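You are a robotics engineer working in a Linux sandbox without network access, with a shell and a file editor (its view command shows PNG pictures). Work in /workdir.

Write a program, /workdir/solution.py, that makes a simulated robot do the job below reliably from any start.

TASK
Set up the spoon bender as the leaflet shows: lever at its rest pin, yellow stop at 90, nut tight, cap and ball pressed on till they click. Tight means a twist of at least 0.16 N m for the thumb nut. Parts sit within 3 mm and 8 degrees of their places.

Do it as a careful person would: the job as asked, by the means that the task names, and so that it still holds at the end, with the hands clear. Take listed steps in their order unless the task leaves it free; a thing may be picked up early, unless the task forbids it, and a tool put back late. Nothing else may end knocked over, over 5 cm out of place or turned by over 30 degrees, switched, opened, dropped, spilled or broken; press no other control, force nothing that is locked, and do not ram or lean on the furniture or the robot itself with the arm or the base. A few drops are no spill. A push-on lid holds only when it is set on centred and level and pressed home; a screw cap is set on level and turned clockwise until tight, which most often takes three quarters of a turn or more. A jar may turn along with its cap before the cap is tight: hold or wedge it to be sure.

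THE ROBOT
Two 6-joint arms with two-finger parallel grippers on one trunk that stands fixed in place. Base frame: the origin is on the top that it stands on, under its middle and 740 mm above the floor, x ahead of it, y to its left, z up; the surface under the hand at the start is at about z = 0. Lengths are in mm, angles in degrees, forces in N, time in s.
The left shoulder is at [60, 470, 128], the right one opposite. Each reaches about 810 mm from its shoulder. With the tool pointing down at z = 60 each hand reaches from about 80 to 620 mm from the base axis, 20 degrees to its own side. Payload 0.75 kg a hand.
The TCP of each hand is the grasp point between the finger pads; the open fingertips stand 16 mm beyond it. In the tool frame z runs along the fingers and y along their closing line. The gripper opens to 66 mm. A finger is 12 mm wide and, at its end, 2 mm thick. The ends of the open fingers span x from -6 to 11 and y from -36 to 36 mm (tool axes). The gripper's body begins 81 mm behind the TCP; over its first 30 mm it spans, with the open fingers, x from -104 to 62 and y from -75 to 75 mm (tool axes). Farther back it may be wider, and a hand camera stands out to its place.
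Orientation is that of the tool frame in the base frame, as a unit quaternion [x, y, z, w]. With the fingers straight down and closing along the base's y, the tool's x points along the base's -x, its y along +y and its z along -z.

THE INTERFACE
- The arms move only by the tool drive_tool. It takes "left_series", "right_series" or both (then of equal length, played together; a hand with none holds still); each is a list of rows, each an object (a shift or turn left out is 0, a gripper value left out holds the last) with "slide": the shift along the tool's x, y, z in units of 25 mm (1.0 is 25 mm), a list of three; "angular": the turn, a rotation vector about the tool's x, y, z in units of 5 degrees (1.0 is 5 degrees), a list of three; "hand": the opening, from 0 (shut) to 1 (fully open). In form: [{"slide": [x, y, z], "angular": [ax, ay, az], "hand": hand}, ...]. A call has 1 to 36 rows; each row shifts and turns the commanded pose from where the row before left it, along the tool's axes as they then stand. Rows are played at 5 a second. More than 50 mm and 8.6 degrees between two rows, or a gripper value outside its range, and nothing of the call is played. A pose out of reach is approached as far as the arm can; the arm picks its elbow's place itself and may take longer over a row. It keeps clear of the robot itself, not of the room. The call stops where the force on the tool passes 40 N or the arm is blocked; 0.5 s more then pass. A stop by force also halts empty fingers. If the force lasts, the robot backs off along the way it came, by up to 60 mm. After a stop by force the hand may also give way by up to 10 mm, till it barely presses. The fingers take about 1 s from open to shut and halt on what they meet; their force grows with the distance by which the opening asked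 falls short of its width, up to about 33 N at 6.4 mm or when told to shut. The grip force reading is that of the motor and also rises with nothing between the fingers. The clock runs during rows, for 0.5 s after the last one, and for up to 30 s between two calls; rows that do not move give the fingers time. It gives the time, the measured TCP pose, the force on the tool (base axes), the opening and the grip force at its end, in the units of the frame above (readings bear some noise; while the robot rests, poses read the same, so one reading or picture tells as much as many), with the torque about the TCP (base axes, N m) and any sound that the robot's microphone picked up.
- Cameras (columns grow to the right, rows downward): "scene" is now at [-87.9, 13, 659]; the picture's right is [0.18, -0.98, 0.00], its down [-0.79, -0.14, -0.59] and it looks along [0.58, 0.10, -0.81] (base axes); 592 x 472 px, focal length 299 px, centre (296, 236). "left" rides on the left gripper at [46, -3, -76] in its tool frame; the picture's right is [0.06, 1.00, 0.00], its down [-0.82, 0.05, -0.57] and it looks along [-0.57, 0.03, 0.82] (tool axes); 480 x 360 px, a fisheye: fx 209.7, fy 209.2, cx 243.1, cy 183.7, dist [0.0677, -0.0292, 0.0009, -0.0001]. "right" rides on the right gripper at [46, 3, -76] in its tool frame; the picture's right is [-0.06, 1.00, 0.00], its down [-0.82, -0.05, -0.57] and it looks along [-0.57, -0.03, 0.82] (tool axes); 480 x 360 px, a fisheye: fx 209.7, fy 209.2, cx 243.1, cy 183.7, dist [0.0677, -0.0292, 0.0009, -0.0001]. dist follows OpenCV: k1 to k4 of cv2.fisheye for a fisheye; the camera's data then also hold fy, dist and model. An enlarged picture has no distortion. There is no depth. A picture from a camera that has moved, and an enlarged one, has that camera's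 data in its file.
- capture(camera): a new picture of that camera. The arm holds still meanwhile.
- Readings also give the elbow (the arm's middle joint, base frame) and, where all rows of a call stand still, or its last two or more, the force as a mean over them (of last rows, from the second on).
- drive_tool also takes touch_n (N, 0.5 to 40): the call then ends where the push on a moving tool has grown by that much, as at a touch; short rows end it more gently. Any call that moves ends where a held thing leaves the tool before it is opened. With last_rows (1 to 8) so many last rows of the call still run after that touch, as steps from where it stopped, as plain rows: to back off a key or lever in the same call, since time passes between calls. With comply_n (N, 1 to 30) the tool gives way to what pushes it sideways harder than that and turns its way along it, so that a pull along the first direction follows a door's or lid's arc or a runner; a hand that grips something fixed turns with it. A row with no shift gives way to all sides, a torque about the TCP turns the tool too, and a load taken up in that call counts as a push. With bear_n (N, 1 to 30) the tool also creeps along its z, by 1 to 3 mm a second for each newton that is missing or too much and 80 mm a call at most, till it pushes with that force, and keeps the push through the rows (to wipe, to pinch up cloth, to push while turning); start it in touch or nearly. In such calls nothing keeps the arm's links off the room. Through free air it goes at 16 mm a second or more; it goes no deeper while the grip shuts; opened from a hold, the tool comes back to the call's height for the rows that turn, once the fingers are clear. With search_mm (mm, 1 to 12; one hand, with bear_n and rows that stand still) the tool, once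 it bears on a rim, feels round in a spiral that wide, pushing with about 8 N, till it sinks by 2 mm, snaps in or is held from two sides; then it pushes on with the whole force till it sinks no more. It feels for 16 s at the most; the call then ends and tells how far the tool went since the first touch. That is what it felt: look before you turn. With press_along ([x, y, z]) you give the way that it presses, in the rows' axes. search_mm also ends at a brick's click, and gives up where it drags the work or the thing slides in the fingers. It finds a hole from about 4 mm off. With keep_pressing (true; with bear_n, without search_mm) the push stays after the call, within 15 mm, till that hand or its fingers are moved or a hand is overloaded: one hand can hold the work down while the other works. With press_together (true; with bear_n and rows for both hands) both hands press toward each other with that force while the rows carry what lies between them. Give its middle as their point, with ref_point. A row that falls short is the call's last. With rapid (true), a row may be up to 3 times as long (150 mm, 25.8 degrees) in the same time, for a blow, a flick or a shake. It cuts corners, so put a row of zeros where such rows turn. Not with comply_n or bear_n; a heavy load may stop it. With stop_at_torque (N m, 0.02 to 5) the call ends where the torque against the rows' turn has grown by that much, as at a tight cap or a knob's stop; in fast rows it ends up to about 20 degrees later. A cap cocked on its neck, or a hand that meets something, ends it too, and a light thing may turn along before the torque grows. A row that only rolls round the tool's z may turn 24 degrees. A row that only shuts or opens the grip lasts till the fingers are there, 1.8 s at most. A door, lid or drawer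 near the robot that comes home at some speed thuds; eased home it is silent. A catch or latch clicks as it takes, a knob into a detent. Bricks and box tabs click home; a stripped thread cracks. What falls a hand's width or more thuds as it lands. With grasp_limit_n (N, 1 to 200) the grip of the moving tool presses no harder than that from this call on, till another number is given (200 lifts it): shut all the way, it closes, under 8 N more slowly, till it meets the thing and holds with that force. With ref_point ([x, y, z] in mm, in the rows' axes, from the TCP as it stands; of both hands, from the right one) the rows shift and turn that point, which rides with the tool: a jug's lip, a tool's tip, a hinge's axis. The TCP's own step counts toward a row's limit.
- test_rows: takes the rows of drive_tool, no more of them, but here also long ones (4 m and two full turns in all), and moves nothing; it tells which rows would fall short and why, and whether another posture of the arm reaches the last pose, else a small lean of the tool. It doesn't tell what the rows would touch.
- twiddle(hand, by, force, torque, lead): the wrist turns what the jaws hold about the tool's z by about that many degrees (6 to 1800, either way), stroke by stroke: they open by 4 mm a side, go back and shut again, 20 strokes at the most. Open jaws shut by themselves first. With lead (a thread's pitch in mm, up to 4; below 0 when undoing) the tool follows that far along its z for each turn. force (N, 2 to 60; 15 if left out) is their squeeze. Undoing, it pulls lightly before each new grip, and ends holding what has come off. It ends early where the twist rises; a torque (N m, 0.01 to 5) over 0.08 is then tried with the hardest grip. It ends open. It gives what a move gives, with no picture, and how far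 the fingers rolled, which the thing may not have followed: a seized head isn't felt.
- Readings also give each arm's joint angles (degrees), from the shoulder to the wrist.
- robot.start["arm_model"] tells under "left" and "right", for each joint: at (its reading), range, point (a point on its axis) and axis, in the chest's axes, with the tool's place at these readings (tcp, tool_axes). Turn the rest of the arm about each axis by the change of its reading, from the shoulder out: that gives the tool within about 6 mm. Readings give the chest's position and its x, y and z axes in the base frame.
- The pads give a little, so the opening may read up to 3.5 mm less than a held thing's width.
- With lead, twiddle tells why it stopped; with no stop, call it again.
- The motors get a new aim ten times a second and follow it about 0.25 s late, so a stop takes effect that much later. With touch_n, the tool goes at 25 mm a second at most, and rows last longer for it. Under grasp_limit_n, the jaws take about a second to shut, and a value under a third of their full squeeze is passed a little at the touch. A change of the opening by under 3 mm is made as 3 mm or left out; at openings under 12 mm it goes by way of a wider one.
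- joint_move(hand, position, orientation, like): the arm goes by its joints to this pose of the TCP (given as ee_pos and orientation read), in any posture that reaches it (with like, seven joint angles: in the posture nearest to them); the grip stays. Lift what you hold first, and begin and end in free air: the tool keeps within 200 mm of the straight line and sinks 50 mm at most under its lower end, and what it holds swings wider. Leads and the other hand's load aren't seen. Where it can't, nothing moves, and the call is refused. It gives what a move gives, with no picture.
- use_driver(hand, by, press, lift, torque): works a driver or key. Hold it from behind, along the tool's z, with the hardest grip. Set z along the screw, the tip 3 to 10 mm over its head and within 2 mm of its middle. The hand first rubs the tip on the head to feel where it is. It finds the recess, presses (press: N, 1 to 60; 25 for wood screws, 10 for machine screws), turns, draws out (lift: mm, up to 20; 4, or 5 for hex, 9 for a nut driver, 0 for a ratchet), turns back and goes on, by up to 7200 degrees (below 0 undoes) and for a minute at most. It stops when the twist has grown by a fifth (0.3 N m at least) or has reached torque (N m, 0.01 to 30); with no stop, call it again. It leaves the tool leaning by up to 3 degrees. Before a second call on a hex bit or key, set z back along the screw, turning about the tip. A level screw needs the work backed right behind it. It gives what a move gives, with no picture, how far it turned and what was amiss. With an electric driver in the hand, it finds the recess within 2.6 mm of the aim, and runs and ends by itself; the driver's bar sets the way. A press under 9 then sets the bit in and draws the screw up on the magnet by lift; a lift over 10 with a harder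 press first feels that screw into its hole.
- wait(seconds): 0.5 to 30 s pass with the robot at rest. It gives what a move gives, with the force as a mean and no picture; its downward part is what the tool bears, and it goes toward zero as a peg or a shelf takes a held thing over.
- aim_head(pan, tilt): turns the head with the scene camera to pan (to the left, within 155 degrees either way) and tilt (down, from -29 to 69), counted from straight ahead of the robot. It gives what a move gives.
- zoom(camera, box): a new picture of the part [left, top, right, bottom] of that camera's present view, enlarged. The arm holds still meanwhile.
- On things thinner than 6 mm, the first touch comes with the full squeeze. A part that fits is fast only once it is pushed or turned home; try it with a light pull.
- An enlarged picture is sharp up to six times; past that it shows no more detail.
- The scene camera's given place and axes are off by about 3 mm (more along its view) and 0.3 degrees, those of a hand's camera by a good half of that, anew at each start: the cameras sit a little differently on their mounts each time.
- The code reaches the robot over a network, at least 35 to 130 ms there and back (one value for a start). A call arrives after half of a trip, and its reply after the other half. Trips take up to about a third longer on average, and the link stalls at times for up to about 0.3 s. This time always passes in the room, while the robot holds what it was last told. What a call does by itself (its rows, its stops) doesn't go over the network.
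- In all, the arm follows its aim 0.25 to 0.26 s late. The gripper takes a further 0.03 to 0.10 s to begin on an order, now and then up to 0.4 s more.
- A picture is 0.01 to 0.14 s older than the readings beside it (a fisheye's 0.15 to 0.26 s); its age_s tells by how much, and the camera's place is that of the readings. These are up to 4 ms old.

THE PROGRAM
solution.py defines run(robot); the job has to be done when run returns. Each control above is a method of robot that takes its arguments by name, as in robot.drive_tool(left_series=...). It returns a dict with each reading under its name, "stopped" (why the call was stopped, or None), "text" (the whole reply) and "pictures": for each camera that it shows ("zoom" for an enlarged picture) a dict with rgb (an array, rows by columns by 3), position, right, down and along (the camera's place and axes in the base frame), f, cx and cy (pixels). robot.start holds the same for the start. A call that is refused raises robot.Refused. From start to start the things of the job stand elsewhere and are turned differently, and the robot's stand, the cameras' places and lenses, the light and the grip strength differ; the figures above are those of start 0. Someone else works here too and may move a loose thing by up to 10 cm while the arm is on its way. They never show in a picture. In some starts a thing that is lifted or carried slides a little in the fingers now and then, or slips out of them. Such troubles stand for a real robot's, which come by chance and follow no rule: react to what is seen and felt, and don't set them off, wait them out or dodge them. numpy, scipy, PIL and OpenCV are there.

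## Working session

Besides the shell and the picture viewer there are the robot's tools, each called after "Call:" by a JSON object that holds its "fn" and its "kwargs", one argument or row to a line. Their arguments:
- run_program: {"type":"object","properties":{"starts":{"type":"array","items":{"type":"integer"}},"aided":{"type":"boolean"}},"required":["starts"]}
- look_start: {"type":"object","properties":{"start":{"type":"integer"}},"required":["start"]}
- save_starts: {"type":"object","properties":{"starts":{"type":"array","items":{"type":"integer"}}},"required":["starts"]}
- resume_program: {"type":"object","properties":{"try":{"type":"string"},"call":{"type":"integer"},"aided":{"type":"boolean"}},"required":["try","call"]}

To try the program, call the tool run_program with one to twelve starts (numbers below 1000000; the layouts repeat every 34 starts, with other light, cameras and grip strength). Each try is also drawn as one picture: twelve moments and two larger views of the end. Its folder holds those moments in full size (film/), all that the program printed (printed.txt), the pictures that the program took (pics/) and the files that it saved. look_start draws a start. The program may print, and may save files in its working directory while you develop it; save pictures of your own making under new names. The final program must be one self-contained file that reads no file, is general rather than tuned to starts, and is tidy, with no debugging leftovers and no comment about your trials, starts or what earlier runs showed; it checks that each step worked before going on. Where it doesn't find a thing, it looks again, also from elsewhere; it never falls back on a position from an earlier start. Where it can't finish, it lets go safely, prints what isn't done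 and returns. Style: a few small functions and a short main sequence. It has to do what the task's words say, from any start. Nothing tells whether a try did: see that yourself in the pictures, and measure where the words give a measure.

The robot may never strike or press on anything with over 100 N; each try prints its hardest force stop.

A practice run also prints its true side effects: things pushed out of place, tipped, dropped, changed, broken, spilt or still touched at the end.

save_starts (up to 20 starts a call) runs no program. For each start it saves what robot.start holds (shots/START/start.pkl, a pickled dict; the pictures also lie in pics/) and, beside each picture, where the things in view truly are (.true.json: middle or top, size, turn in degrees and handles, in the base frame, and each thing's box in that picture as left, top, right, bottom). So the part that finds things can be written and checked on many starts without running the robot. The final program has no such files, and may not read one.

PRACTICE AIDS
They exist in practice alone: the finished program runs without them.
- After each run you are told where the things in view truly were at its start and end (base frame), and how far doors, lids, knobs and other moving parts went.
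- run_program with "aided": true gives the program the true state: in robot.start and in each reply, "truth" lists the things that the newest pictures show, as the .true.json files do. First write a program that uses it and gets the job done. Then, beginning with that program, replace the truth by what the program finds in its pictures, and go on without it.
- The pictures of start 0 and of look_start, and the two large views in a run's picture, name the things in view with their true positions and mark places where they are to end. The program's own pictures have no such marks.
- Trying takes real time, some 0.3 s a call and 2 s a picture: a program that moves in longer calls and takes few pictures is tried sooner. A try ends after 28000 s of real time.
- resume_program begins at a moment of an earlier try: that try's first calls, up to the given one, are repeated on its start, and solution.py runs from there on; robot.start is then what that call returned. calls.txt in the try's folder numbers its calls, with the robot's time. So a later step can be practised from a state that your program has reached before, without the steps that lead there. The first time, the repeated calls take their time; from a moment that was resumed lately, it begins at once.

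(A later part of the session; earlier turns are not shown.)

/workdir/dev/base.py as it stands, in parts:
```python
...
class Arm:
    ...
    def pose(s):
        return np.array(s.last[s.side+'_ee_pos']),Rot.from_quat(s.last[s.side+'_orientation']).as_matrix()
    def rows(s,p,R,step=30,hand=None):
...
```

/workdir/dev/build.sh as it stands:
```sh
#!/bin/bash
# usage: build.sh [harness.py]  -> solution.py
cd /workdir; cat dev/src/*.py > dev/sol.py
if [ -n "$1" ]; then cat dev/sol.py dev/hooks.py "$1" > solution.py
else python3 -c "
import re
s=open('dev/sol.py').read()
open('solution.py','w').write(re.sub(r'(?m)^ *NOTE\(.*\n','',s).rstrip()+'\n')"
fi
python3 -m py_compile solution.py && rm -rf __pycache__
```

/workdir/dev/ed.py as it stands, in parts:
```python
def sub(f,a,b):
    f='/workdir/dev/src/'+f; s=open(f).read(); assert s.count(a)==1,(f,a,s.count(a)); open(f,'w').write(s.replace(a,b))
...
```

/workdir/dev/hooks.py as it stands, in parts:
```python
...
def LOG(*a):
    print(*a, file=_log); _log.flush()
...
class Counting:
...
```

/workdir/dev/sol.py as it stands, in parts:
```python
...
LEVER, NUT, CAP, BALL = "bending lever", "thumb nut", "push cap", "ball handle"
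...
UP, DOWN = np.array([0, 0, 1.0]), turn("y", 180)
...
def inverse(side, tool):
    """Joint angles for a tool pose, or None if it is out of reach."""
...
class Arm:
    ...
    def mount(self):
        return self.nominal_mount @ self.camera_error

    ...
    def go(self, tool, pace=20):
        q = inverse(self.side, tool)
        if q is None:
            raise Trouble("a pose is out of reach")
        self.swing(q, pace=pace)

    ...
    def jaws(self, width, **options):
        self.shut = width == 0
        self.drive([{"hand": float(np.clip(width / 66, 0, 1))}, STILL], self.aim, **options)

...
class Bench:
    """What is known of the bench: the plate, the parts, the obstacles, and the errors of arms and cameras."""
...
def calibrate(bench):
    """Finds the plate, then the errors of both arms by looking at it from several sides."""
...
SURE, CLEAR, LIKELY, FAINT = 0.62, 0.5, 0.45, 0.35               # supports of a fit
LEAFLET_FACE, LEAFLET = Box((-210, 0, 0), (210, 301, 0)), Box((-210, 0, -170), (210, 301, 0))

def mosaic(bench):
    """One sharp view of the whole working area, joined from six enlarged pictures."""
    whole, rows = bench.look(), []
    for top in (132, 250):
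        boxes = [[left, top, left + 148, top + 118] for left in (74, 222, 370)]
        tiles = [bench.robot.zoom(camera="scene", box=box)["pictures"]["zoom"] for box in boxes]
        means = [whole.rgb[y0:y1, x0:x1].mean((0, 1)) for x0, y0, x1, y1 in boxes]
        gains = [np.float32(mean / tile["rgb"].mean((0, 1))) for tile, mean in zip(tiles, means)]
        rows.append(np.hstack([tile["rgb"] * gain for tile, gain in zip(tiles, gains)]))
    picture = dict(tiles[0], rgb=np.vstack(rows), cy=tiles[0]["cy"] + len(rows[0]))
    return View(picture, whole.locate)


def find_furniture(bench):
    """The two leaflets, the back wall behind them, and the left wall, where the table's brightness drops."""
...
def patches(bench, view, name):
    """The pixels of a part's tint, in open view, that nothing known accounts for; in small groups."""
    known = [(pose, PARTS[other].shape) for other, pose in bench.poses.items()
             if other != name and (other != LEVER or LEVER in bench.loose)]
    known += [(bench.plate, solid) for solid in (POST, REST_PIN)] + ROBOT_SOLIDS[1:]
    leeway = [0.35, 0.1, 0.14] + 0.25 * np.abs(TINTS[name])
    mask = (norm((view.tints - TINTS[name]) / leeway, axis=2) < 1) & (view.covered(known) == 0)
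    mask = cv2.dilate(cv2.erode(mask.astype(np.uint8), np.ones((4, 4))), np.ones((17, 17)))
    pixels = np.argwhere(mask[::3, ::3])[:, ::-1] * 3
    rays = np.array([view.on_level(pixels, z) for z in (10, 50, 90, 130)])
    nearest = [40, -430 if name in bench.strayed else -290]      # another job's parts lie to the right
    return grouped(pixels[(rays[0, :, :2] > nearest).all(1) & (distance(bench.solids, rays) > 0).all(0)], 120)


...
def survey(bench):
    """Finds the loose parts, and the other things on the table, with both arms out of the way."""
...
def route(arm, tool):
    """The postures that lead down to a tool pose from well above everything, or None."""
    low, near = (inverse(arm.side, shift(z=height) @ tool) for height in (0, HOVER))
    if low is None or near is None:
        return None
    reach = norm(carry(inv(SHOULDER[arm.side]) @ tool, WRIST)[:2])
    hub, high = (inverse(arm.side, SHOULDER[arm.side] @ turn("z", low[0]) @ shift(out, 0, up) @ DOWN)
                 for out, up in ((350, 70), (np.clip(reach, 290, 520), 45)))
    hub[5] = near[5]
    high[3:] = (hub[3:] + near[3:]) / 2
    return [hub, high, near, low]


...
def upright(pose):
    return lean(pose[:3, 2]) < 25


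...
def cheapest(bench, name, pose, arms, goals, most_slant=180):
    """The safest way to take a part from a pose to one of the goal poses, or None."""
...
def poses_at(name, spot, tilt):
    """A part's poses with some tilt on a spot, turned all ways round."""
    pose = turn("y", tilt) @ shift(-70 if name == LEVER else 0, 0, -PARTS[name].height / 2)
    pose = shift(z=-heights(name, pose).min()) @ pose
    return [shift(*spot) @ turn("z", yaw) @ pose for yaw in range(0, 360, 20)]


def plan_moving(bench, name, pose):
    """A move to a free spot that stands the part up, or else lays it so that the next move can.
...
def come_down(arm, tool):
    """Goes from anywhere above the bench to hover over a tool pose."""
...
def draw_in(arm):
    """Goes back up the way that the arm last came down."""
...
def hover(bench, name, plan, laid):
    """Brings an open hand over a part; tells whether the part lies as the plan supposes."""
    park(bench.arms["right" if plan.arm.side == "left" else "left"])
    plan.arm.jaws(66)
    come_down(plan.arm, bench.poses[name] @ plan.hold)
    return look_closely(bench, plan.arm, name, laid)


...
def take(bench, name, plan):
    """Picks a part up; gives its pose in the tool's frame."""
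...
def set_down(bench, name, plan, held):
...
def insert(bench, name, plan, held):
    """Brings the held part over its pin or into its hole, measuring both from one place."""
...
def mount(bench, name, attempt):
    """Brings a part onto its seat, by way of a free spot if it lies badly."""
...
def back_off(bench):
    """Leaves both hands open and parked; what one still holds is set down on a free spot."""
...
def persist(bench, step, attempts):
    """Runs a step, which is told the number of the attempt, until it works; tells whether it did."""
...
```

View /workdir/view/m.png

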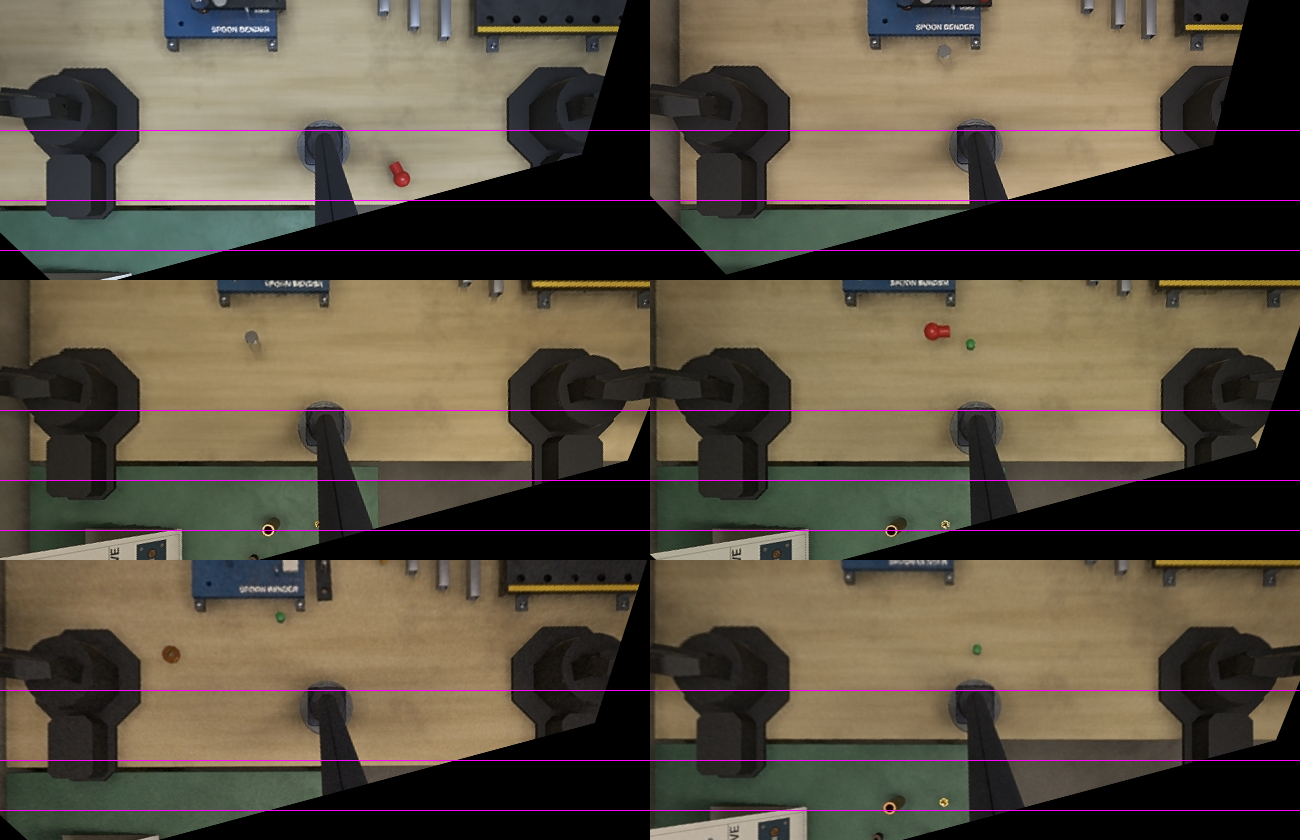

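```bash
cd /workdir; python3 - <<'E'
import sys; sys.path.insert(0,'dev')
from ed import *
sub('f_find.py','''    """One sharp view of the whole working area, joined from six enlarged pictures."""''','''    """One sharp view, joined from enlarged pictures, of the working area or, if a part has strayed, the table."""''')
sub('f_find.py','for top in (132, 250):','for top in (118, 236, 354) if bench.strayed else (132, 250):')
sub('f_find.py','cy=tiles[0]["cy"] + len(rows[0]))','cy=tiles[0]["cy"] + sum(map(len, rows[:-1])))')
sub('f_find.py','''    nearest = [40, -430 if name in bench.strayed else -290]      # another job's parts lie to the right
''','''    # Other jobs' parts lie to the right and beyond the table's near edge.
    nearest = [bench.plate[0, 3] - TABLE_DEPTH, -430] if name in bench.strayed else [40, -290]
''')
sub('f_find.py','''LEAFLET_FACE, LEAFLET =''','''TABLE_DEPTH = 378                                                # from the bender's post to the table's near edge
LEAFLET_FACE, LEAFLET =''')
sub('g_plan.py','''    hub, high = (inverse(''','''    radius = 350 if abs(low[0]) < 90 else 295        # shorter where the swing passes the head's column
    hub, high = (inverse(''')
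sub('g_plan.py','((350, 70), (np.clip','((radius, 70), (np.clip')
E
cat > dev/back.py <<'E'
class Done(Exception): pass
def run(robot):
    robot = Counting(robot); b = Bench(robot); calibrate(b); find_furniture(b); survey(b)
    edge = 5 * round(b.plate[0, 3] / 5) - 385
    def fitting(bench, name, pose):
        if upright(pose) and pose[0, 3] > 140: raise Done()
    globals()['plan_fitting'] = fitting
    for name, side, spot, tilt in ((BALL, 'right', (edge + 55, -160, 0), 80), (CAP, 'left', (edge + 50, 170, 0), 0), ('roller', 'left', (10, 130, 0), 90), (BALL, 'right', (5, -110, 0), 80)):
        try:
            back_off(b); b.strayed.add(name); b.poses.pop(name, None); survey(b); arm = b.arms[side]; goal = np.array(spot) + 6 * UP
            for _ in range(3):
                plan = cheapest(b, name, b.poses[name], [arm], poses_at(name, goal, tilt))
                if plan is None:
                    plan = plan_moving(b, name, b.poses[name]); hover(b, name, plan, False); set_down(b, name, plan, take(b, name, plan)); back_off(b); continue
                if hover(b, name, plan, False): break
                draw_in(arm)
            take(b, name, plan); come_down(arm, plan.goal @ plan.hold); arm.go(plan.goal @ plan.hold); arm.jaws(66); draw_in(arm)
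            LOG('PRINT INJECT', name, goal); robot.wait(seconds=3); back_off(b)
            try: persist(b, lambda attempt: mount(b, name, attempt + 2), 5); LOG('PRINT gave up')
            except Done: LOG('PRINT recovered', b.poses[name][:3, 3].round())
        except Exception: LOG('PRINT', traceback.format_exc()[-300:])
    back_off(b)
E
dev/build.sh dev/back.py; awk 'length>120' dev/sol.py | grep -v NOTE
```

```text
(no output)
```

Call:
{"fn": "run_program", "kwargs": {
  "starts": [197,186,201],
  "aided": true
}}

```text
start 197: the program ran to its end; ended at 433 s after 233 calls; force stops 0; side effects: none; picture: runs/057_start197/film.png
truly, at the start (base frame, mm): spacer ring middle [392.0, 402.0, 4.0], turned 134.0 degrees; bending lever middle [216.0, 42.0, 22.0], turned -25.0 degrees; forming die middle [174.0, 232.0, 12.0], turned 123.0 degrees; roller middle [278.0, 388.0, 12.0], turned 1.0 degrees; tall stop middle [511.0, -96.0, 29.0], turned 36.0 degrees; angle stop middle [541.0, -48.0, 21.0], turned 73.0 degrees; thumb nut middle [313.0, 440.0, 12.0], turned -163.0 degrees; push cap middle [112.0, -64.0, 8.0], turned 157.0 degrees; ball handle middle [405.0, 185.0, 15.0], turned 159.0 degrees; leaflet middle [574.0, -440.0, 133.0], turned -90.0 degrees; clamp bar middle [320.0, -640.0, 6.0], turned -90.0 degrees; locating stop middle [392.0, -707.0, 29.0], turned -90.0 degrees; locating stop middle [448.0, -707.0, 29.0], turned -90.0 degrees; long tube middle [330.0, -240.0, 10.0], turned 0.0 degrees; square stop rack middle [420.0, -735.0, 12.0], turned -90.0 degrees; locating stop middle [392.0, -763.0, 29.0], turned -90.0 degrees
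truly, at the end (base frame, mm): spacer ring middle [392.0, 402.0, 4.0], turned 134.0 degrees; bending lever middle [216.0, 42.0, 22.0], turned -25.0 degrees; forming die middle [174.0, 232.0, 12.0], turned 123.0 degrees; roller middle [232.0, -33.0, 12.0], turned -174.0 degrees; tall stop middle [511.0, -96.0, 29.0], turned 36.0 degrees; angle stop middle [541.0, -48.0, 21.0], turned 73.0 degrees; thumb nut middle [313.0, 440.0, 12.0], turned -163.0 degrees; push cap middle [171.0, -46.0, 8.0], turned 155.0 degrees; ball handle middle [405.0, 185.0, 15.0], turned 159.0 degrees; leaflet middle [574.0, -440.0, 133.0], turned -90.0 degrees; long tube middle [330.0, -240.0, 10.0], turned 0.0 degrees; clamp bar middle [320.0, -640.0, 6.0], turned -90.0 degrees; leaflet middle [562.0, 262.0, 133.0], turned -88.0 degrees; long tube middle [350.0, -180.0, 10.0], turned 0.0 degrees; locating stop middle [392.0, -707.0, 29.0], turned -90.0 degrees; locating stop middle [448.0, -707.0, 29.0], turned -90.0 degrees

start 186: the program ran to its end; ended at 649 s after 354 calls; force stops 0; side effects: none; picture: runs/057_start186/film.png
truly, at the start (base frame, mm): spacer ring middle [199.0, 17.0, 4.0], turned -110.0 degrees; bending lever middle [396.0, -81.0, 22.0], turned -4.0 degrees; forming die middle [361.0, 288.0, 12.0], turned -127.0 degrees; roller middle [124.0, 282.0, 12.0], turned 56.0 degrees; tall stop middle [643.0, -145.0, 29.0], turned -3.0 degrees; angle stop middle [387.0, -183.0, 21.0], turned -51.0 degrees; thumb nut middle [325.0, 398.0, 12.0], turned -141.0 degrees; push cap middle [260.0, -168.0, 8.0], turned 147.0 degrees; ball handle middle [226.0, 131.0, 15.0], turned -131.0 degrees; long tube middle [380.0, -340.0, 10.0], turned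 0.0 degrees; leaflet middle [624.0, -540.0, 133.0], turned -90.0 degrees; long tube middle [400.0, -280.0, 10.0], turned 0.0 degrees; short tube middle [360.0, -220.0, 10.0], turned 0.0 degrees; clamp bar middle [370.0, -740.0, 6.0], turned -90.0 degrees; short tube middle [480.0, -220.0, 10.0], turned 0.0 degrees; locating stop middle [442.0, -807.0, 29.0], turned -90.0 degrees
truly, at the end (base frame, mm): spacer ring middle [199.0, 17.0, 4.0], turned -110.0 degrees; bending lever middle [396.0, -81.0, 22.0], turned -4.0 degrees; forming die middle [361.0, 288.0, 12.0], turned -127.0 degrees; roller middle [7.0, 137.0, 13.0], turned -110.0 degrees; tall stop middle [643.0, -145.0, 29.0], turned -3.0 degrees; angle stop middle [387.0, -183.0, 21.0], turned -51.0 degrees; thumb nut middle [325.0, 398.0, 12.0], turned -141.0 degrees; push cap middle [216.0, -35.0, 8.0], turned -138.0 degrees; ball handle middle [168.0, -48.0, 25.0], turned 99.0 degrees; long tube middle [380.0, -340.0, 10.0], turned 0.0 degrees; long tube middle [400.0, -280.0, 10.0], turned 0.0 degrees; short tube middle [360.0, -220.0, 10.0], turned 0.0 degrees; short tube middle [480.0, -220.0, 10.0], turned 0.0 degrees; leaflet middle [624.0, -540.0, 133.0], turned -90.0 degrees; clamp bar middle [370.0, -740.0, 6.0], turned -90.0 degrees; short stop rack middle [460.0, -140.0, 10.0], turned -90.0 degrees

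start 201: the program ran to its end; ended at 669 s after 386 calls; force stops 0; side effects: none; picture: runs/057_start201/film.png
truly, at the start (base frame, mm): spacer ring middle [206.0, 239.0, 4.0], turned -116.0 degrees; bending lever middle [250.0, -85.0, 22.0], turned 178.0 degrees; forming die middle [87.0, 215.0, 12.0], turned 100.0 degrees; roller middle [122.0, 139.0, 12.0], turned -43.0 degrees; tall stop middle [485.0, -147.0, 29.0], turned 165.0 degrees; angle stop middle [393.0, -41.0, 21.0], turned -85.0 degrees; thumb nut middle [291.0, 311.0, 12.0], turned -1.0 degrees; push cap middle [101.0, -73.0, 8.0], turned 155.0 degrees; ball handle middle [172.0, -204.0, 15.0], turned 37.0 degrees; short stop rack middle [410.0, -140.0, 10.0], turned -90.0 degrees; leaflet middle [555.0, 119.0, 133.0], turned -90.0 degrees; short tube middle [310.0, -220.0, 10.0], turned 0.0 degrees; short tube middle [430.0, -220.0, 10.0], turned 0.0 degrees; long tube middle [350.0, -280.0, 10.0], turned 0.0 degrees; long tube middle [330.0, -340.0, 10.0], turned 0.0 degrees
truly, at the end (base frame, mm): spacer ring middle [206.0, 239.0, 4.0], turned -116.0 degrees; bending lever middle [250.0, -85.0, 22.0], turned 178.0 degrees; forming die middle [87.0, 215.0, 12.0], turned 100.0 degrees; roller middle [176.0, 23.0, 12.0], turned 54.0 degrees; tall stop middle [485.0, -147.0, 29.0], turned 165.0 degrees; angle stop middle [393.0, -41.0, 21.0], turned -85.0 degrees; thumb nut middle [291.0, 311.0, 12.0], turned -1.0 degrees; push cap middle [160.0, -23.0, 8.0], turned -125.0 degrees; ball handle middle [219.0, -36.0, 25.0], turned -96.0 degrees; long tube middle [330.0, -340.0, 10.0], turned 0.0 degrees; long tube middle [350.0, -280.0, 10.0], turned 0.0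 degrees; short tube middle [310.0, -220.0, 10.0], turned 0.0 degrees; leaflet middle [574.0, -540.0, 133.0], turned -90.0 degrees; short tube middle [430.0, -220.0, 10.0], turned 0.0 degrees; clamp bar middle [320.0, -740.0, 6.0], turned -90.0 degrees; short stop rack middle [410.0, -140.0, 10.0], turned -90.0 degrees
```

```bash
cd /workdir; cp dev/final5.py solution.py; for r in 197 186 201; do echo "#### $r"; grep -E 'PRINT|take|leant|reach|Error|close v|stopped' runs/057_start$r/log.txt | cut -c1-170; done
```

```text
#### 197
PRINT Traceback (most recent call last):
KeyError: 'ball handle'
  close v19 sup 0.87
 take left w 18 slant 0 tilt 0 to [-65. 170.   6.] 0
PRINT INJECT push cap [-65. 170.   6.]
  close v23 sup 0.87
 take left w 18 slant 0 tilt 0 to [165. -50.   0.] 0
PRINT recovered [165. -50.   0.]
  close v28 sup 0.93
 take left w 26 slant 50 tilt 50 to [ 21.28 125.9   19.  ] 90
PRINT INJECT roller [ 10. 130.   6.]
  close v32 sup 0.60
 take left w 26 slant 50 tilt 41 to [225.  -35.   -0.3] 0
PRINT recovered [225. -35.  -0.]
PRINT Traceback (most recent call last):
KeyError: 'ball handle'
#### 186
  close v17 sup 0.91
 take right w 33 slant 95 tilt 14 to [ -34.62 -160.     16.83] 80
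PRINT INJECT ball handle [ -10. -160.    6.]
  close v21 sup 0.95
 take right w 33 slant 40 tilt 41 to [165. -50.   0.] 0
PRINT recovered [165. -50.   0.]
  close v26 sup 0.95
 take left w 18 slant 25 tilt 25 to [-15. 170.   6.] 0
PRINT INJECT push cap [-15. 170.   6.]
  close v30 sup 0.97
 take left w 18 slant 0 tilt 0 to [210. -35.   0.] 0
PRINT recovered [210. -35.   0.]
  close v35 sup 0.98
 take left w 26 slant 35 tilt 35 to [ -1.28 134.1   19.  ] 90
PRINT INJECT roller [ 10. 130.   6.]
PRINT no hand can get at the roller
PRINT _path>.Done
    except Done: LOG('PRINT recovered', b.poses[name][:3, 3].round())
KeyError: 'roller'
  close v41 sup 0.75
 take right w 33 slant 45 tilt 45 to [  28.14 -101.58   16.83] 80
PRINT INJECT ball handle [   5. -110.    6.]
  close v45 sup 0.88
 take right w 33 slant 45 tilt 36 to [165. -50.   0.] 0
PRINT recovered [165. -50.   0.]
#### 201
  close v17 sup 0.92
 take right w 33 slant 80 tilt 1 to [ -74.62 -160.     16.83] 80
PRINT INJECT ball handle [ -50. -160.    6.]
  close v21 sup 0.92
 take right w 33 slant 45 tilt 36 to [165.  55.   0.] 0
PRINT recovered [165.  55.   0.]
  close v26 sup 0.86
 take left w 18 slant 5 tilt 5 to [-55. 170.   6.] 0
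PRINT INJECT push cap [-55. 170.   6.]
  close v30 sup 0.88
 take left w 18 slant 0 tilt 0 to [165. -20.   0.] 0
PRINT recovered [165. -20.   0.]
  close v35 sup 0.99
 take left w 26 slant 35 tilt 35 to [ 21.28 125.9   19.  ] 90
PRINT INJECT roller [ 10. 130.   6.]
  close v39 sup 0.80
 take left w 26 slant 40 tilt 53 to [180.   25.   -0.3] 0
PRINT recovered [180.  25.  -0.]
  close v44 sup 0.69
 take right w 33 slant 75 tilt 5 to [-13.86 -94.17  16.83] 80
PRINT INJECT ball handle [   5. -110.    6.]
  close v48 sup 0.91
 take right w 33 slant 0 tilt 0 to [225. -35.   0.] 0
PRINT recovered [225. -35.   0.]
```

```bash
cd /workdir; grep -n -A12 'INJECT roller' runs/057_start186/log.txt | cut -c1-330; ls runs/057_start186/state*
```

```text
38:PRINT INJECT roller [ 10. 130.   6.]
39-state 251 roller
40-== roller 2 t 446.6
41-survey {'handle': (166, -53, 0, 0), 'cap': (214, -36, 0, 0), 'angle': (387, -182, -1, 0), 'nut': (317, 398, 0, 0), 'ring': (196, 15, 0, 0), 'lever': (323, -76, 0, 0), 'roller': (692, -114, 13, 90), 'die': (354, 288, 0, 0), 'stop': (643, -141, -1, 0)} 19364
42-PRINT no hand can get at the roller
43-state 263 roller
44-== roller 3 t 480.1
45-PRINT _path>.Done
46-
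47-During handling of the above exception, another exception occurred:
48-
49-Traceback (most recent call last):
50-  File "solution.py", line 1657, in run
runs/057_start186/state_164.pkl
runs/057_start186/state_251.pkl
runs/057_start186/state_263.pkl
runs/057_start186/state_305.pkl
runs/057_start186/state_77.pkl
```

```bash
cd /workdir; dev/build.sh; python3 dev/lint.py; awk 'length>120' solution.py; grep -c -E 'NOTE|SHOW' solution.py; cp solution.py dev/final6.py; rm -rf /tmp/src_final6; cp -r dev/src /tmp/src_final6; diff dev/final5.py dev/final6.py
```

```text
unused def run
undefined set() lines 1527
0
774a775
> TABLE_DEPTH = 378                                                # from the bender's post to the table's near edge
779c780
<     """One sharp view of the whole working area, joined from six enlarged pictures."""
---
>     """One sharp view, joined from enlarged pictures, of the working area or, if a part has strayed, the table."""
781c782
<     for top in (132, 250):
---
>     for top in (118, 236, 354) if bench.strayed else (132, 250):
787c788
<     picture = dict(tiles[0], rgb=np.vstack(rows), cy=tiles[0]["cy"] + len(rows[0]))
---
>     picture = dict(tiles[0], rgb=np.vstack(rows), cy=tiles[0]["cy"] + sum(map(len, rows[:-1])))
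854c855,856
<     nearest = [40, -430 if name in bench.strayed else -290]      # another job's parts lie to the right
---
>     # Other jobs' parts lie to the right and beyond the table's near edge.
>     nearest = [bench.plate[0, 3] - TABLE_DEPTH, -430] if name in bench.strayed else [40, -290]
1039a1042
>     radius = 350 if abs(low[0]) < 90 else 295        # shorter where the swing passes the head's column
1041c1044
<                  for out, up in ((350, 70), (np.clip(reach, 290, 520), 45)))
---
>                  for out, up in ((radius, 70), (np.clip(reach, 290, 520), 45)))
```

Call:
{"fn": "run_program", "kwargs": {
  "starts": [204,205,207,208,211,214]
}}

```text
start 204: the program ran to its end; ended at 1174 s after 743 calls; force stops 0; side effects: none; picture: runs/058_start204/film.png
truly, at the start (base frame, mm): spacer ring middle [209.0, 100.0, 4.0], turned -155.0 degrees; bending lever middle [407.0, -8.0, 22.0], turned 2.0 degrees; forming die middle [191.0, 265.0, 12.0], turned 99.0 degrees; roller middle [458.0, 303.0, 12.0], turned 169.0 degrees; tall stop middle [592.0, -162.0, 29.0], turned 179.0 degrees; angle stop middle [428.0, -110.0, 25.0], turned -92.0 degrees; thumb nut middle [384.0, 300.0, 12.0], turned 30.0 degrees; push cap middle [194.0, 10.0, 8.0], turned -72.0 degrees; ball handle middle [449.0, 191.0, 15.0], turned 43.0 degrees; short tube middle [360.0, -170.0, 10.0], turned 0.0 degrees; short stop rack middle [453.0, -111.0, 10.0], turned -92.0 degrees; long tube middle [400.0, -230.0, 10.0], turned 0.0 degrees; short tube middle [480.0, -170.0, 10.0], turned 0.0 degrees; leaflet middle [609.0, 150.0, 133.0], turned -90.0 degrees; long tube middle [380.0, -290.0, 10.0], turned 0.0 degrees
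truly, at the end (base frame, mm): spacer ring middle [325.0, 180.0, 34.0], turned 27.0 degrees; bending lever middle [324.0, 108.0, 60.0], turned -91.0 degrees; forming die middle [325.0, 180.0, 60.0], turned 9.0 degrees; roller middle [325.0, 143.0, 60.0], turned 79.0 degrees; tall stop middle [289.0, 222.0, 43.0], turned -31.0 degrees; angle stop middle [386.0, 202.0, 35.0], turned -122.0 degrees; thumb nut middle [325.0, 180.0, 85.0], turned -140.0 degrees; push cap middle [325.0, 143.0, 81.0], turned 168.0 degrees; ball handle middle [323.0, 35.0, 73.0], turned 49.0 degrees; long tube middle [380.0, -290.0, 10.0], turned 0.0 degrees; long tube middle [400.0, -230.0, 10.0], turned 0.0 degrees; clamp bar middle [370.0, -690.0, 6.0], turned -90.0 degrees; leaflet middle [624.0, -490.0, 133.0], turned -90.0 degrees; short tube middle [360.0, -170.0, 10.0], turned 0.0 degrees; short tube middle [480.0, -170.0, 10.0], turned 0.0 degrees; locating stop middle [442.0, -757.0, 29.0], turned -90.0 degrees
The spoon bender is set up.

start 205: the program ran to its end; ended at 1003 s after 652 calls; force stops 0; side effects: none; picture: runs/058_start205/film.png
truly, at the start (base frame, mm): spacer ring middle [182.0, 179.0, 4.0], turned 57.0 degrees; bending lever middle [344.0, 2.0, 22.0], turned 5.0 degrees; forming die middle [389.0, 391.0, 12.0], turned -175.0 degrees; roller middle [239.0, 410.0, 12.0], turned 82.0 degrees; tall stop middle [577.0, -72.0, 33.0], turned -97.0 degrees; angle stop middle [338.0, -98.0, 21.0], turned 88.0 degrees; thumb nut middle [245.0, 494.0, 12.0], turned 178.0 degrees; push cap middle [145.0, -58.0, 8.0], turned 172.0 degrees; ball handle middle [179.0, 81.0, 15.0], turned 116.0 degrees; leaflet middle [624.0, -490.0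, 133.0], turned -90.0 degrees; long tube middle [380.0, -290.0, 10.0], turned 0.0 degrees; clamp bar middle [370.0, -690.0, 6.0], turned -90.0 degrees; long tube middle [400.0, -230.0, 10.0], turned 0.0 degrees; locating stop middle [442.0, -757.0, 29.0], turned -90.0 degrees; locating stop middle [498.0, -757.0, 29.0], turned -90.0 degrees; leaflet middle [609.0, 208.0, 133.0], turned -88.0 degrees
truly, at the end (base frame, mm): spacer ring middle [325.0, 180.0, 34.0], turned 148.0 degrees; bending lever middle [324.0, 109.0, 60.0], turned -91.0 degrees; forming die middle [325.0, 180.0, 60.0], turned -23.0 degrees; roller middle [324.0, 143.0, 60.0], turned 171.0 degrees; tall stop middle [289.0, 222.0, 43.0], turned 113.0 degrees; angle stop middle [386.0, 202.0, 35.0], turned -93.0 degrees; thumb nut middle [325.0, 180.0, 85.0], turned 96.0 degrees; push cap middle [324.0, 143.0, 81.0], turned 113.0 degrees; ball handle middle [323.0, 35.0, 73.0], turned 136.0 degrees; long tube middle [380.0, -290.0, 10.0], turned 0.0 degrees; long tube middle [400.0, -230.0, 10.0], turned 0.0 degrees; clamp bar middle [370.0, -690.0, 6.0], turned -90.0 degrees; leaflet middle [624.0, -490.0, 133.0], turned -90.0 degrees; short tube middle [360.0, -170.0, 10.0], turned 0.0 degrees; short tube middle [480.0, -170.0, 10.0], turned 0.0 degrees; locating stop middle [442.0, -757.0, 29.0], turned -90.0 degrees
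The spoon bender is set up.

start 207: the program ran to its end; ended at 1216 s after 750 calls; force stops 0; side effects: none; picture: runs/058_start207/film.png
truly, at the start (base frame, mm): spacer ring middle [445.0, 306.0, 4.0], turned -50.0 degrees; bending lever middle [364.0, 2.0, 22.0], turned -1.0 degrees; forming die middle [216.0, 433.0, 12.0], turned 117.0 degrees; roller middle [447.0, 116.0, 12.0], turned -93.0 degrees; tall stop middle [559.0, -155.0, 29.0], turned 151.0 degrees; angle stop middle [454.0, -49.0, 21.0], turned 27.0 degrees; thumb nut middle [246.0, 333.0, 12.0], turned -44.0 degrees; push cap middle [364.0, -74.0, 8.0], turned 104.0 degrees; ball handle middle [251.0, -85.0, 15.0], turned 136.0 degrees; leaflet middle [624.0, -490.0, 133.0], turned -90.0 degrees; long tube middle [380.0, -290.0, 10.0], turned 0.0 degrees; clamp bar middle [370.0, -690.0, 6.0], turned -90.0 degrees; long tube middle [400.0, -230.0, 10.0], turned 0.0 degrees; locating stop middle [442.0, -757.0, 29.0], turned -90.0 degrees; locating stop middle [498.0, -757.0, 29.0], turned -90.0 degrees; short tube middle [360.0, -170.0, 10.0], turned 0.0 degrees
truly, at the end (base frame, mm): spacer ring middle [325.0, 180.0, 34.0], turned -48.0 degrees; bending lever middle [325.0, 108.0, 60.0], turned -90.0 degrees; forming die middle [325.0, 180.0, 60.0], turned -153.0 degrees; roller middle [325.0, 142.0, 60.0], turned 169.0 degrees; tall stop middle [289.0, 222.0, 43.0], turned -58.0 degrees; angle stop middle [386.0, 202.0, 35.0], turned 87.0 degrees; thumb nut middle [325.0, 180.0, 85.0], turned -8.0 degrees; push cap middle [325.0, 143.0, 81.0], turned 163.0 degrees; ball handle middle [324.0, 35.0, 73.0], turned 89.0 degrees; long tube middle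 [380.0, -290.0, 10.0], turned 0.0 degrees; long tube middle [400.0, -230.0, 10.0], turned 0.0 degrees; clamp bar middle [370.0, -690.0, 6.0], turned -90.0 degrees; leaflet middle [624.0, -490.0, 133.0], turned -90.0 degrees; short tube middle [360.0, -170.0, 10.0], turned 0.0 degrees; short tube middle [480.0, -170.0, 10.0], turned 0.0 degrees; locating stop middle [442.0, -757.0, 29.0], turned -90.0 degrees
the part slipped out of the fingers
The spoon bender is set up.

start 208: the program ran to its end; ended at 1104 s after 696 calls; force stops 0; side effects: none; picture: runs/058_start208/film.png
truly, at the start (base frame, mm): spacer ring middle [275.0, 429.0, 4.0], turned 99.0 degrees; bending lever middle [283.0, 52.0, 22.0], turned -11.0 degrees; forming die middle [207.0, 194.0, 12.0], turned 159.0 degrees; roller middle [353.0, 389.0, 12.0], turned 21.0 degrees; tall stop middle [539.0, -31.0, 29.0], turned -87.0 degrees; angle stop middle [521.0, 55.0, 21.0], turned -59.0 degrees; thumb nut middle [474.0, 351.0, 12.0], turned -135.0 degrees; push cap middle [181.0, -19.0, 8.0], turned 44.0 degrees; ball handle middle [370.0, -60.0, 15.0], turned -116.0 degrees; leaflet middle [624.0, -440.0, 133.0], turned -90.0 degrees; clamp bar middle [370.0, -640.0, 6.0], turned -90.0 degrees; locating stop middle [442.0, -707.0, 29.0], turned -90.0 degrees; long tube middle [380.0, -240.0, 10.0], turned 0.0 degrees; square stop rack middle [470.0, -735.0, 12.0], turned -90.0 degrees; locating stop middle [442.0, -763.0, 29.0], turned -90.0 degrees; long tube middle [400.0, -180.0, 10.0], turned 0.0 degrees
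truly, at the end (base frame, mm): spacer ring middle [325.0, 230.0, 34.0], turned -80.0 degrees; bending lever middle [325.0, 159.0, 60.0], turned -90.0 degrees; forming die middle [325.0, 230.0, 60.0], turned 10.0 degrees; roller middle [325.0, 193.0, 60.0], turned 139.0 degrees; tall stop middle [289.0, 272.0, 43.0], turned 123.0 degrees; angle stop middle [386.0, 252.0, 35.0], turned -179.0 degrees; thumb nut middle [325.0, 230.0, 85.0], turned -95.0 degrees; push cap middle [325.0, 193.0, 81.0], turned 134.0 degrees; ball handle middle [325.0, 85.0, 73.0], turned 96.0 degrees; long tube middle [380.0, -240.0, 10.0], turned 0.0 degrees; clamp bar middle [370.0, -640.0, 6.0], turned -90.0 degrees; leaflet middle [624.0, -440.0, 133.0], turned -90.0 degrees; leaflet middle [616.0, 330.0, 133.0], turned -92.0 degrees; long tube middle [400.0, -180.0, 10.0], turned 0.0 degrees; locating stop middle [442.0, -707.0, 29.0], turned -90.0 degrees; short tube middle [360.0, -120.0, 10.0], turned 0.0 degrees
the grip missed the roller
The spoon bender is set up.

start 211: the program ran to its end; ended at 1446 s after 978 calls; force stops 0; side effects: none; picture: runs/058_start211/film.png
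truly, at the start (base frame, mm): spacer ring middle [229.0, 217.0, 4.0], turned -98.0 degrees; bending lever middle [308.0, -52.0, 22.0], turned -7.0 degrees; forming die middle [315.0, 390.0, 12.0], turned 111.0 degrees; roller middle [476.0, 46.0, 12.0], turned -10.0 degrees; tall stop middle [597.0, -120.0, 29.0], turned 164.0 degrees; angle stop middle [476.0, -42.0, 21.0], turned -112.0 degrees; thumb nut middle [469.0, 176.0, 12.0], turned -105.0 degrees; push cap middle [228.0, -166.0, 8.0], turned -95.0 degrees; ball handle middle [234.0, 111.0, 15.0], turned -176.0 degrees; short stop rack middle [460.0, -140.0, 10.0], turned -90.0 degrees; short tube middle [360.0, -220.0, 10.0], turned 0.0 degrees; short tube middle [480.0, -220.0, 10.0], turned 0.0 degrees; long tube middle [400.0, -280.0, 10.0], turned 0.0 degrees; leaflet middle [623.0, 135.0, 133.0], turned -90.0 degrees; long tube middle [380.0, -340.0, 10.0], turned 0.0 degrees
truly, at the end (base frame, mm): spacer ring middle [325.0, 130.0, 34.0], turned 17.0 degrees; bending lever middle [325.0, 58.0, 60.0], turned -90.0 degrees; forming die middle [325.0, 130.0, 60.0], turned -14.0 degrees; roller middle [325.0, 92.0, 60.0], turned -12.0 degrees; tall stop middle [289.0, 172.0, 43.0], turned 73.0 degrees; angle stop middle [386.0, 152.0, 35.0], turned -83.0 degrees; thumb nut middle [325.0, 130.0, 85.0], turned -38.0 degrees; push cap middle [325.0, 93.0, 81.0], turned 86.0 degrees; ball handle middle [325.0, -15.0, 73.0], turned 56.0 degrees; long tube middle [380.0, -340.0, 10.0], turned 0.0 degrees; long tube middle [400.0, -280.0, 10.0], turned 0.0 degrees; short tube middle [360.0, -220.0, 10.0], turned 0.0 degrees; short tube middle [480.0, -220.0, 10.0], turned 0.0 degrees; leaflet middle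 [624.0, -540.0, 133.0], turned -90.0 degrees; clamp bar middle [370.0, -740.0, 6.0], turned -90.0 degrees; short stop rack middle [460.0, -140.0, 10.0], turned -90.0 degrees
the lever is not at its rest pin
the part slipped out of the fingers
The spoon bender is set up.

start 214: the program ran to its end; ended at 1170 s after 769 calls; force stops 0; side effects: none; picture: runs/058_start214/film.png
truly, at the start (base frame, mm): spacer ring middle [169.0, 178.0, 4.0], turned -3.0 degrees; bending lever middle [362.0, -25.0, 22.0], turned 8.0 degrees; forming die middle [279.0, 489.0, 12.0], turned 52.0 degrees; roller middle [398.0, 344.0, 12.0], turned 20.0 degrees; tall stop middle [532.0, -75.0, 29.0], turned 111.0 degrees; angle stop middle [486.0, -48.0, 21.0], turned 109.0 degrees; thumb nut middle [320.0, 426.0, 12.0], turned 67.0 degrees; push cap middle [110.0, 27.0, 8.0], turned -8.0 degrees; ball handle middle [223.0, -124.0, 15.0], turned 160.0 degrees; leaflet middle [624.0, -490.0, 133.0], turned -90.0 degrees; long tube middle [380.0, -290.0, 10.0], turned 0.0 degrees; clamp bar middle [370.0, -690.0, 6.0], turned -90.0 degrees; long tube middle [400.0, -230.0, 10.0], turned 0.0 degrees; locating stop middle [442.0, -757.0, 29.0], turned -90.0 degrees; locating stop middle [498.0, -757.0, 29.0], turned -90.0 degrees; short tube middle [360.0, -170.0, 10.0], turned 0.0 degrees
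truly, at the end (base frame, mm): spacer ring middle [325.0, 180.0, 34.0], turned -2.0 degrees; bending lever middle [325.0, 108.0, 60.0], turned -90.0 degrees; forming die middle [325.0, 180.0, 60.0], turned -67.0 degrees; roller middle [325.0, 143.0, 60.0], turned 107.0 degrees; tall stop middle [289.0, 222.0, 43.0], turned 50.0 degrees; angle stop middle [386.0, 202.0, 35.0], turned 47.0 degrees; thumb nut middle [325.0, 180.0, 85.0], turned 105.0 degrees; push cap middle [325.0, 143.0, 81.0], turned 80.0 degrees; ball handle middle [325.0, 35.0, 73.0], turned 73.0 degrees; long tube middle [380.0, -290.0, 10.0], turned 0.0 degrees; long tube middle [400.0, -230.0, 10.0], turned 0.0 degrees; clamp bar middle [370.0, -690.0, 6.0], turned -90.0 degrees; short tube middle [360.0, -170.0, 10.0], turned 0.0 degrees; leaflet middle [624.0, -490.0, 133.0], turned -90.0 degrees; short tube middle [480.0, -170.0, 10.0], turned 0.0 degrees; locating stop middle [442.0, -757.0, 29.0], turned -90.0 degrees
the grip missed the thumb nut
the push cap is not fast on its seat
The spoon bender is set up.
```

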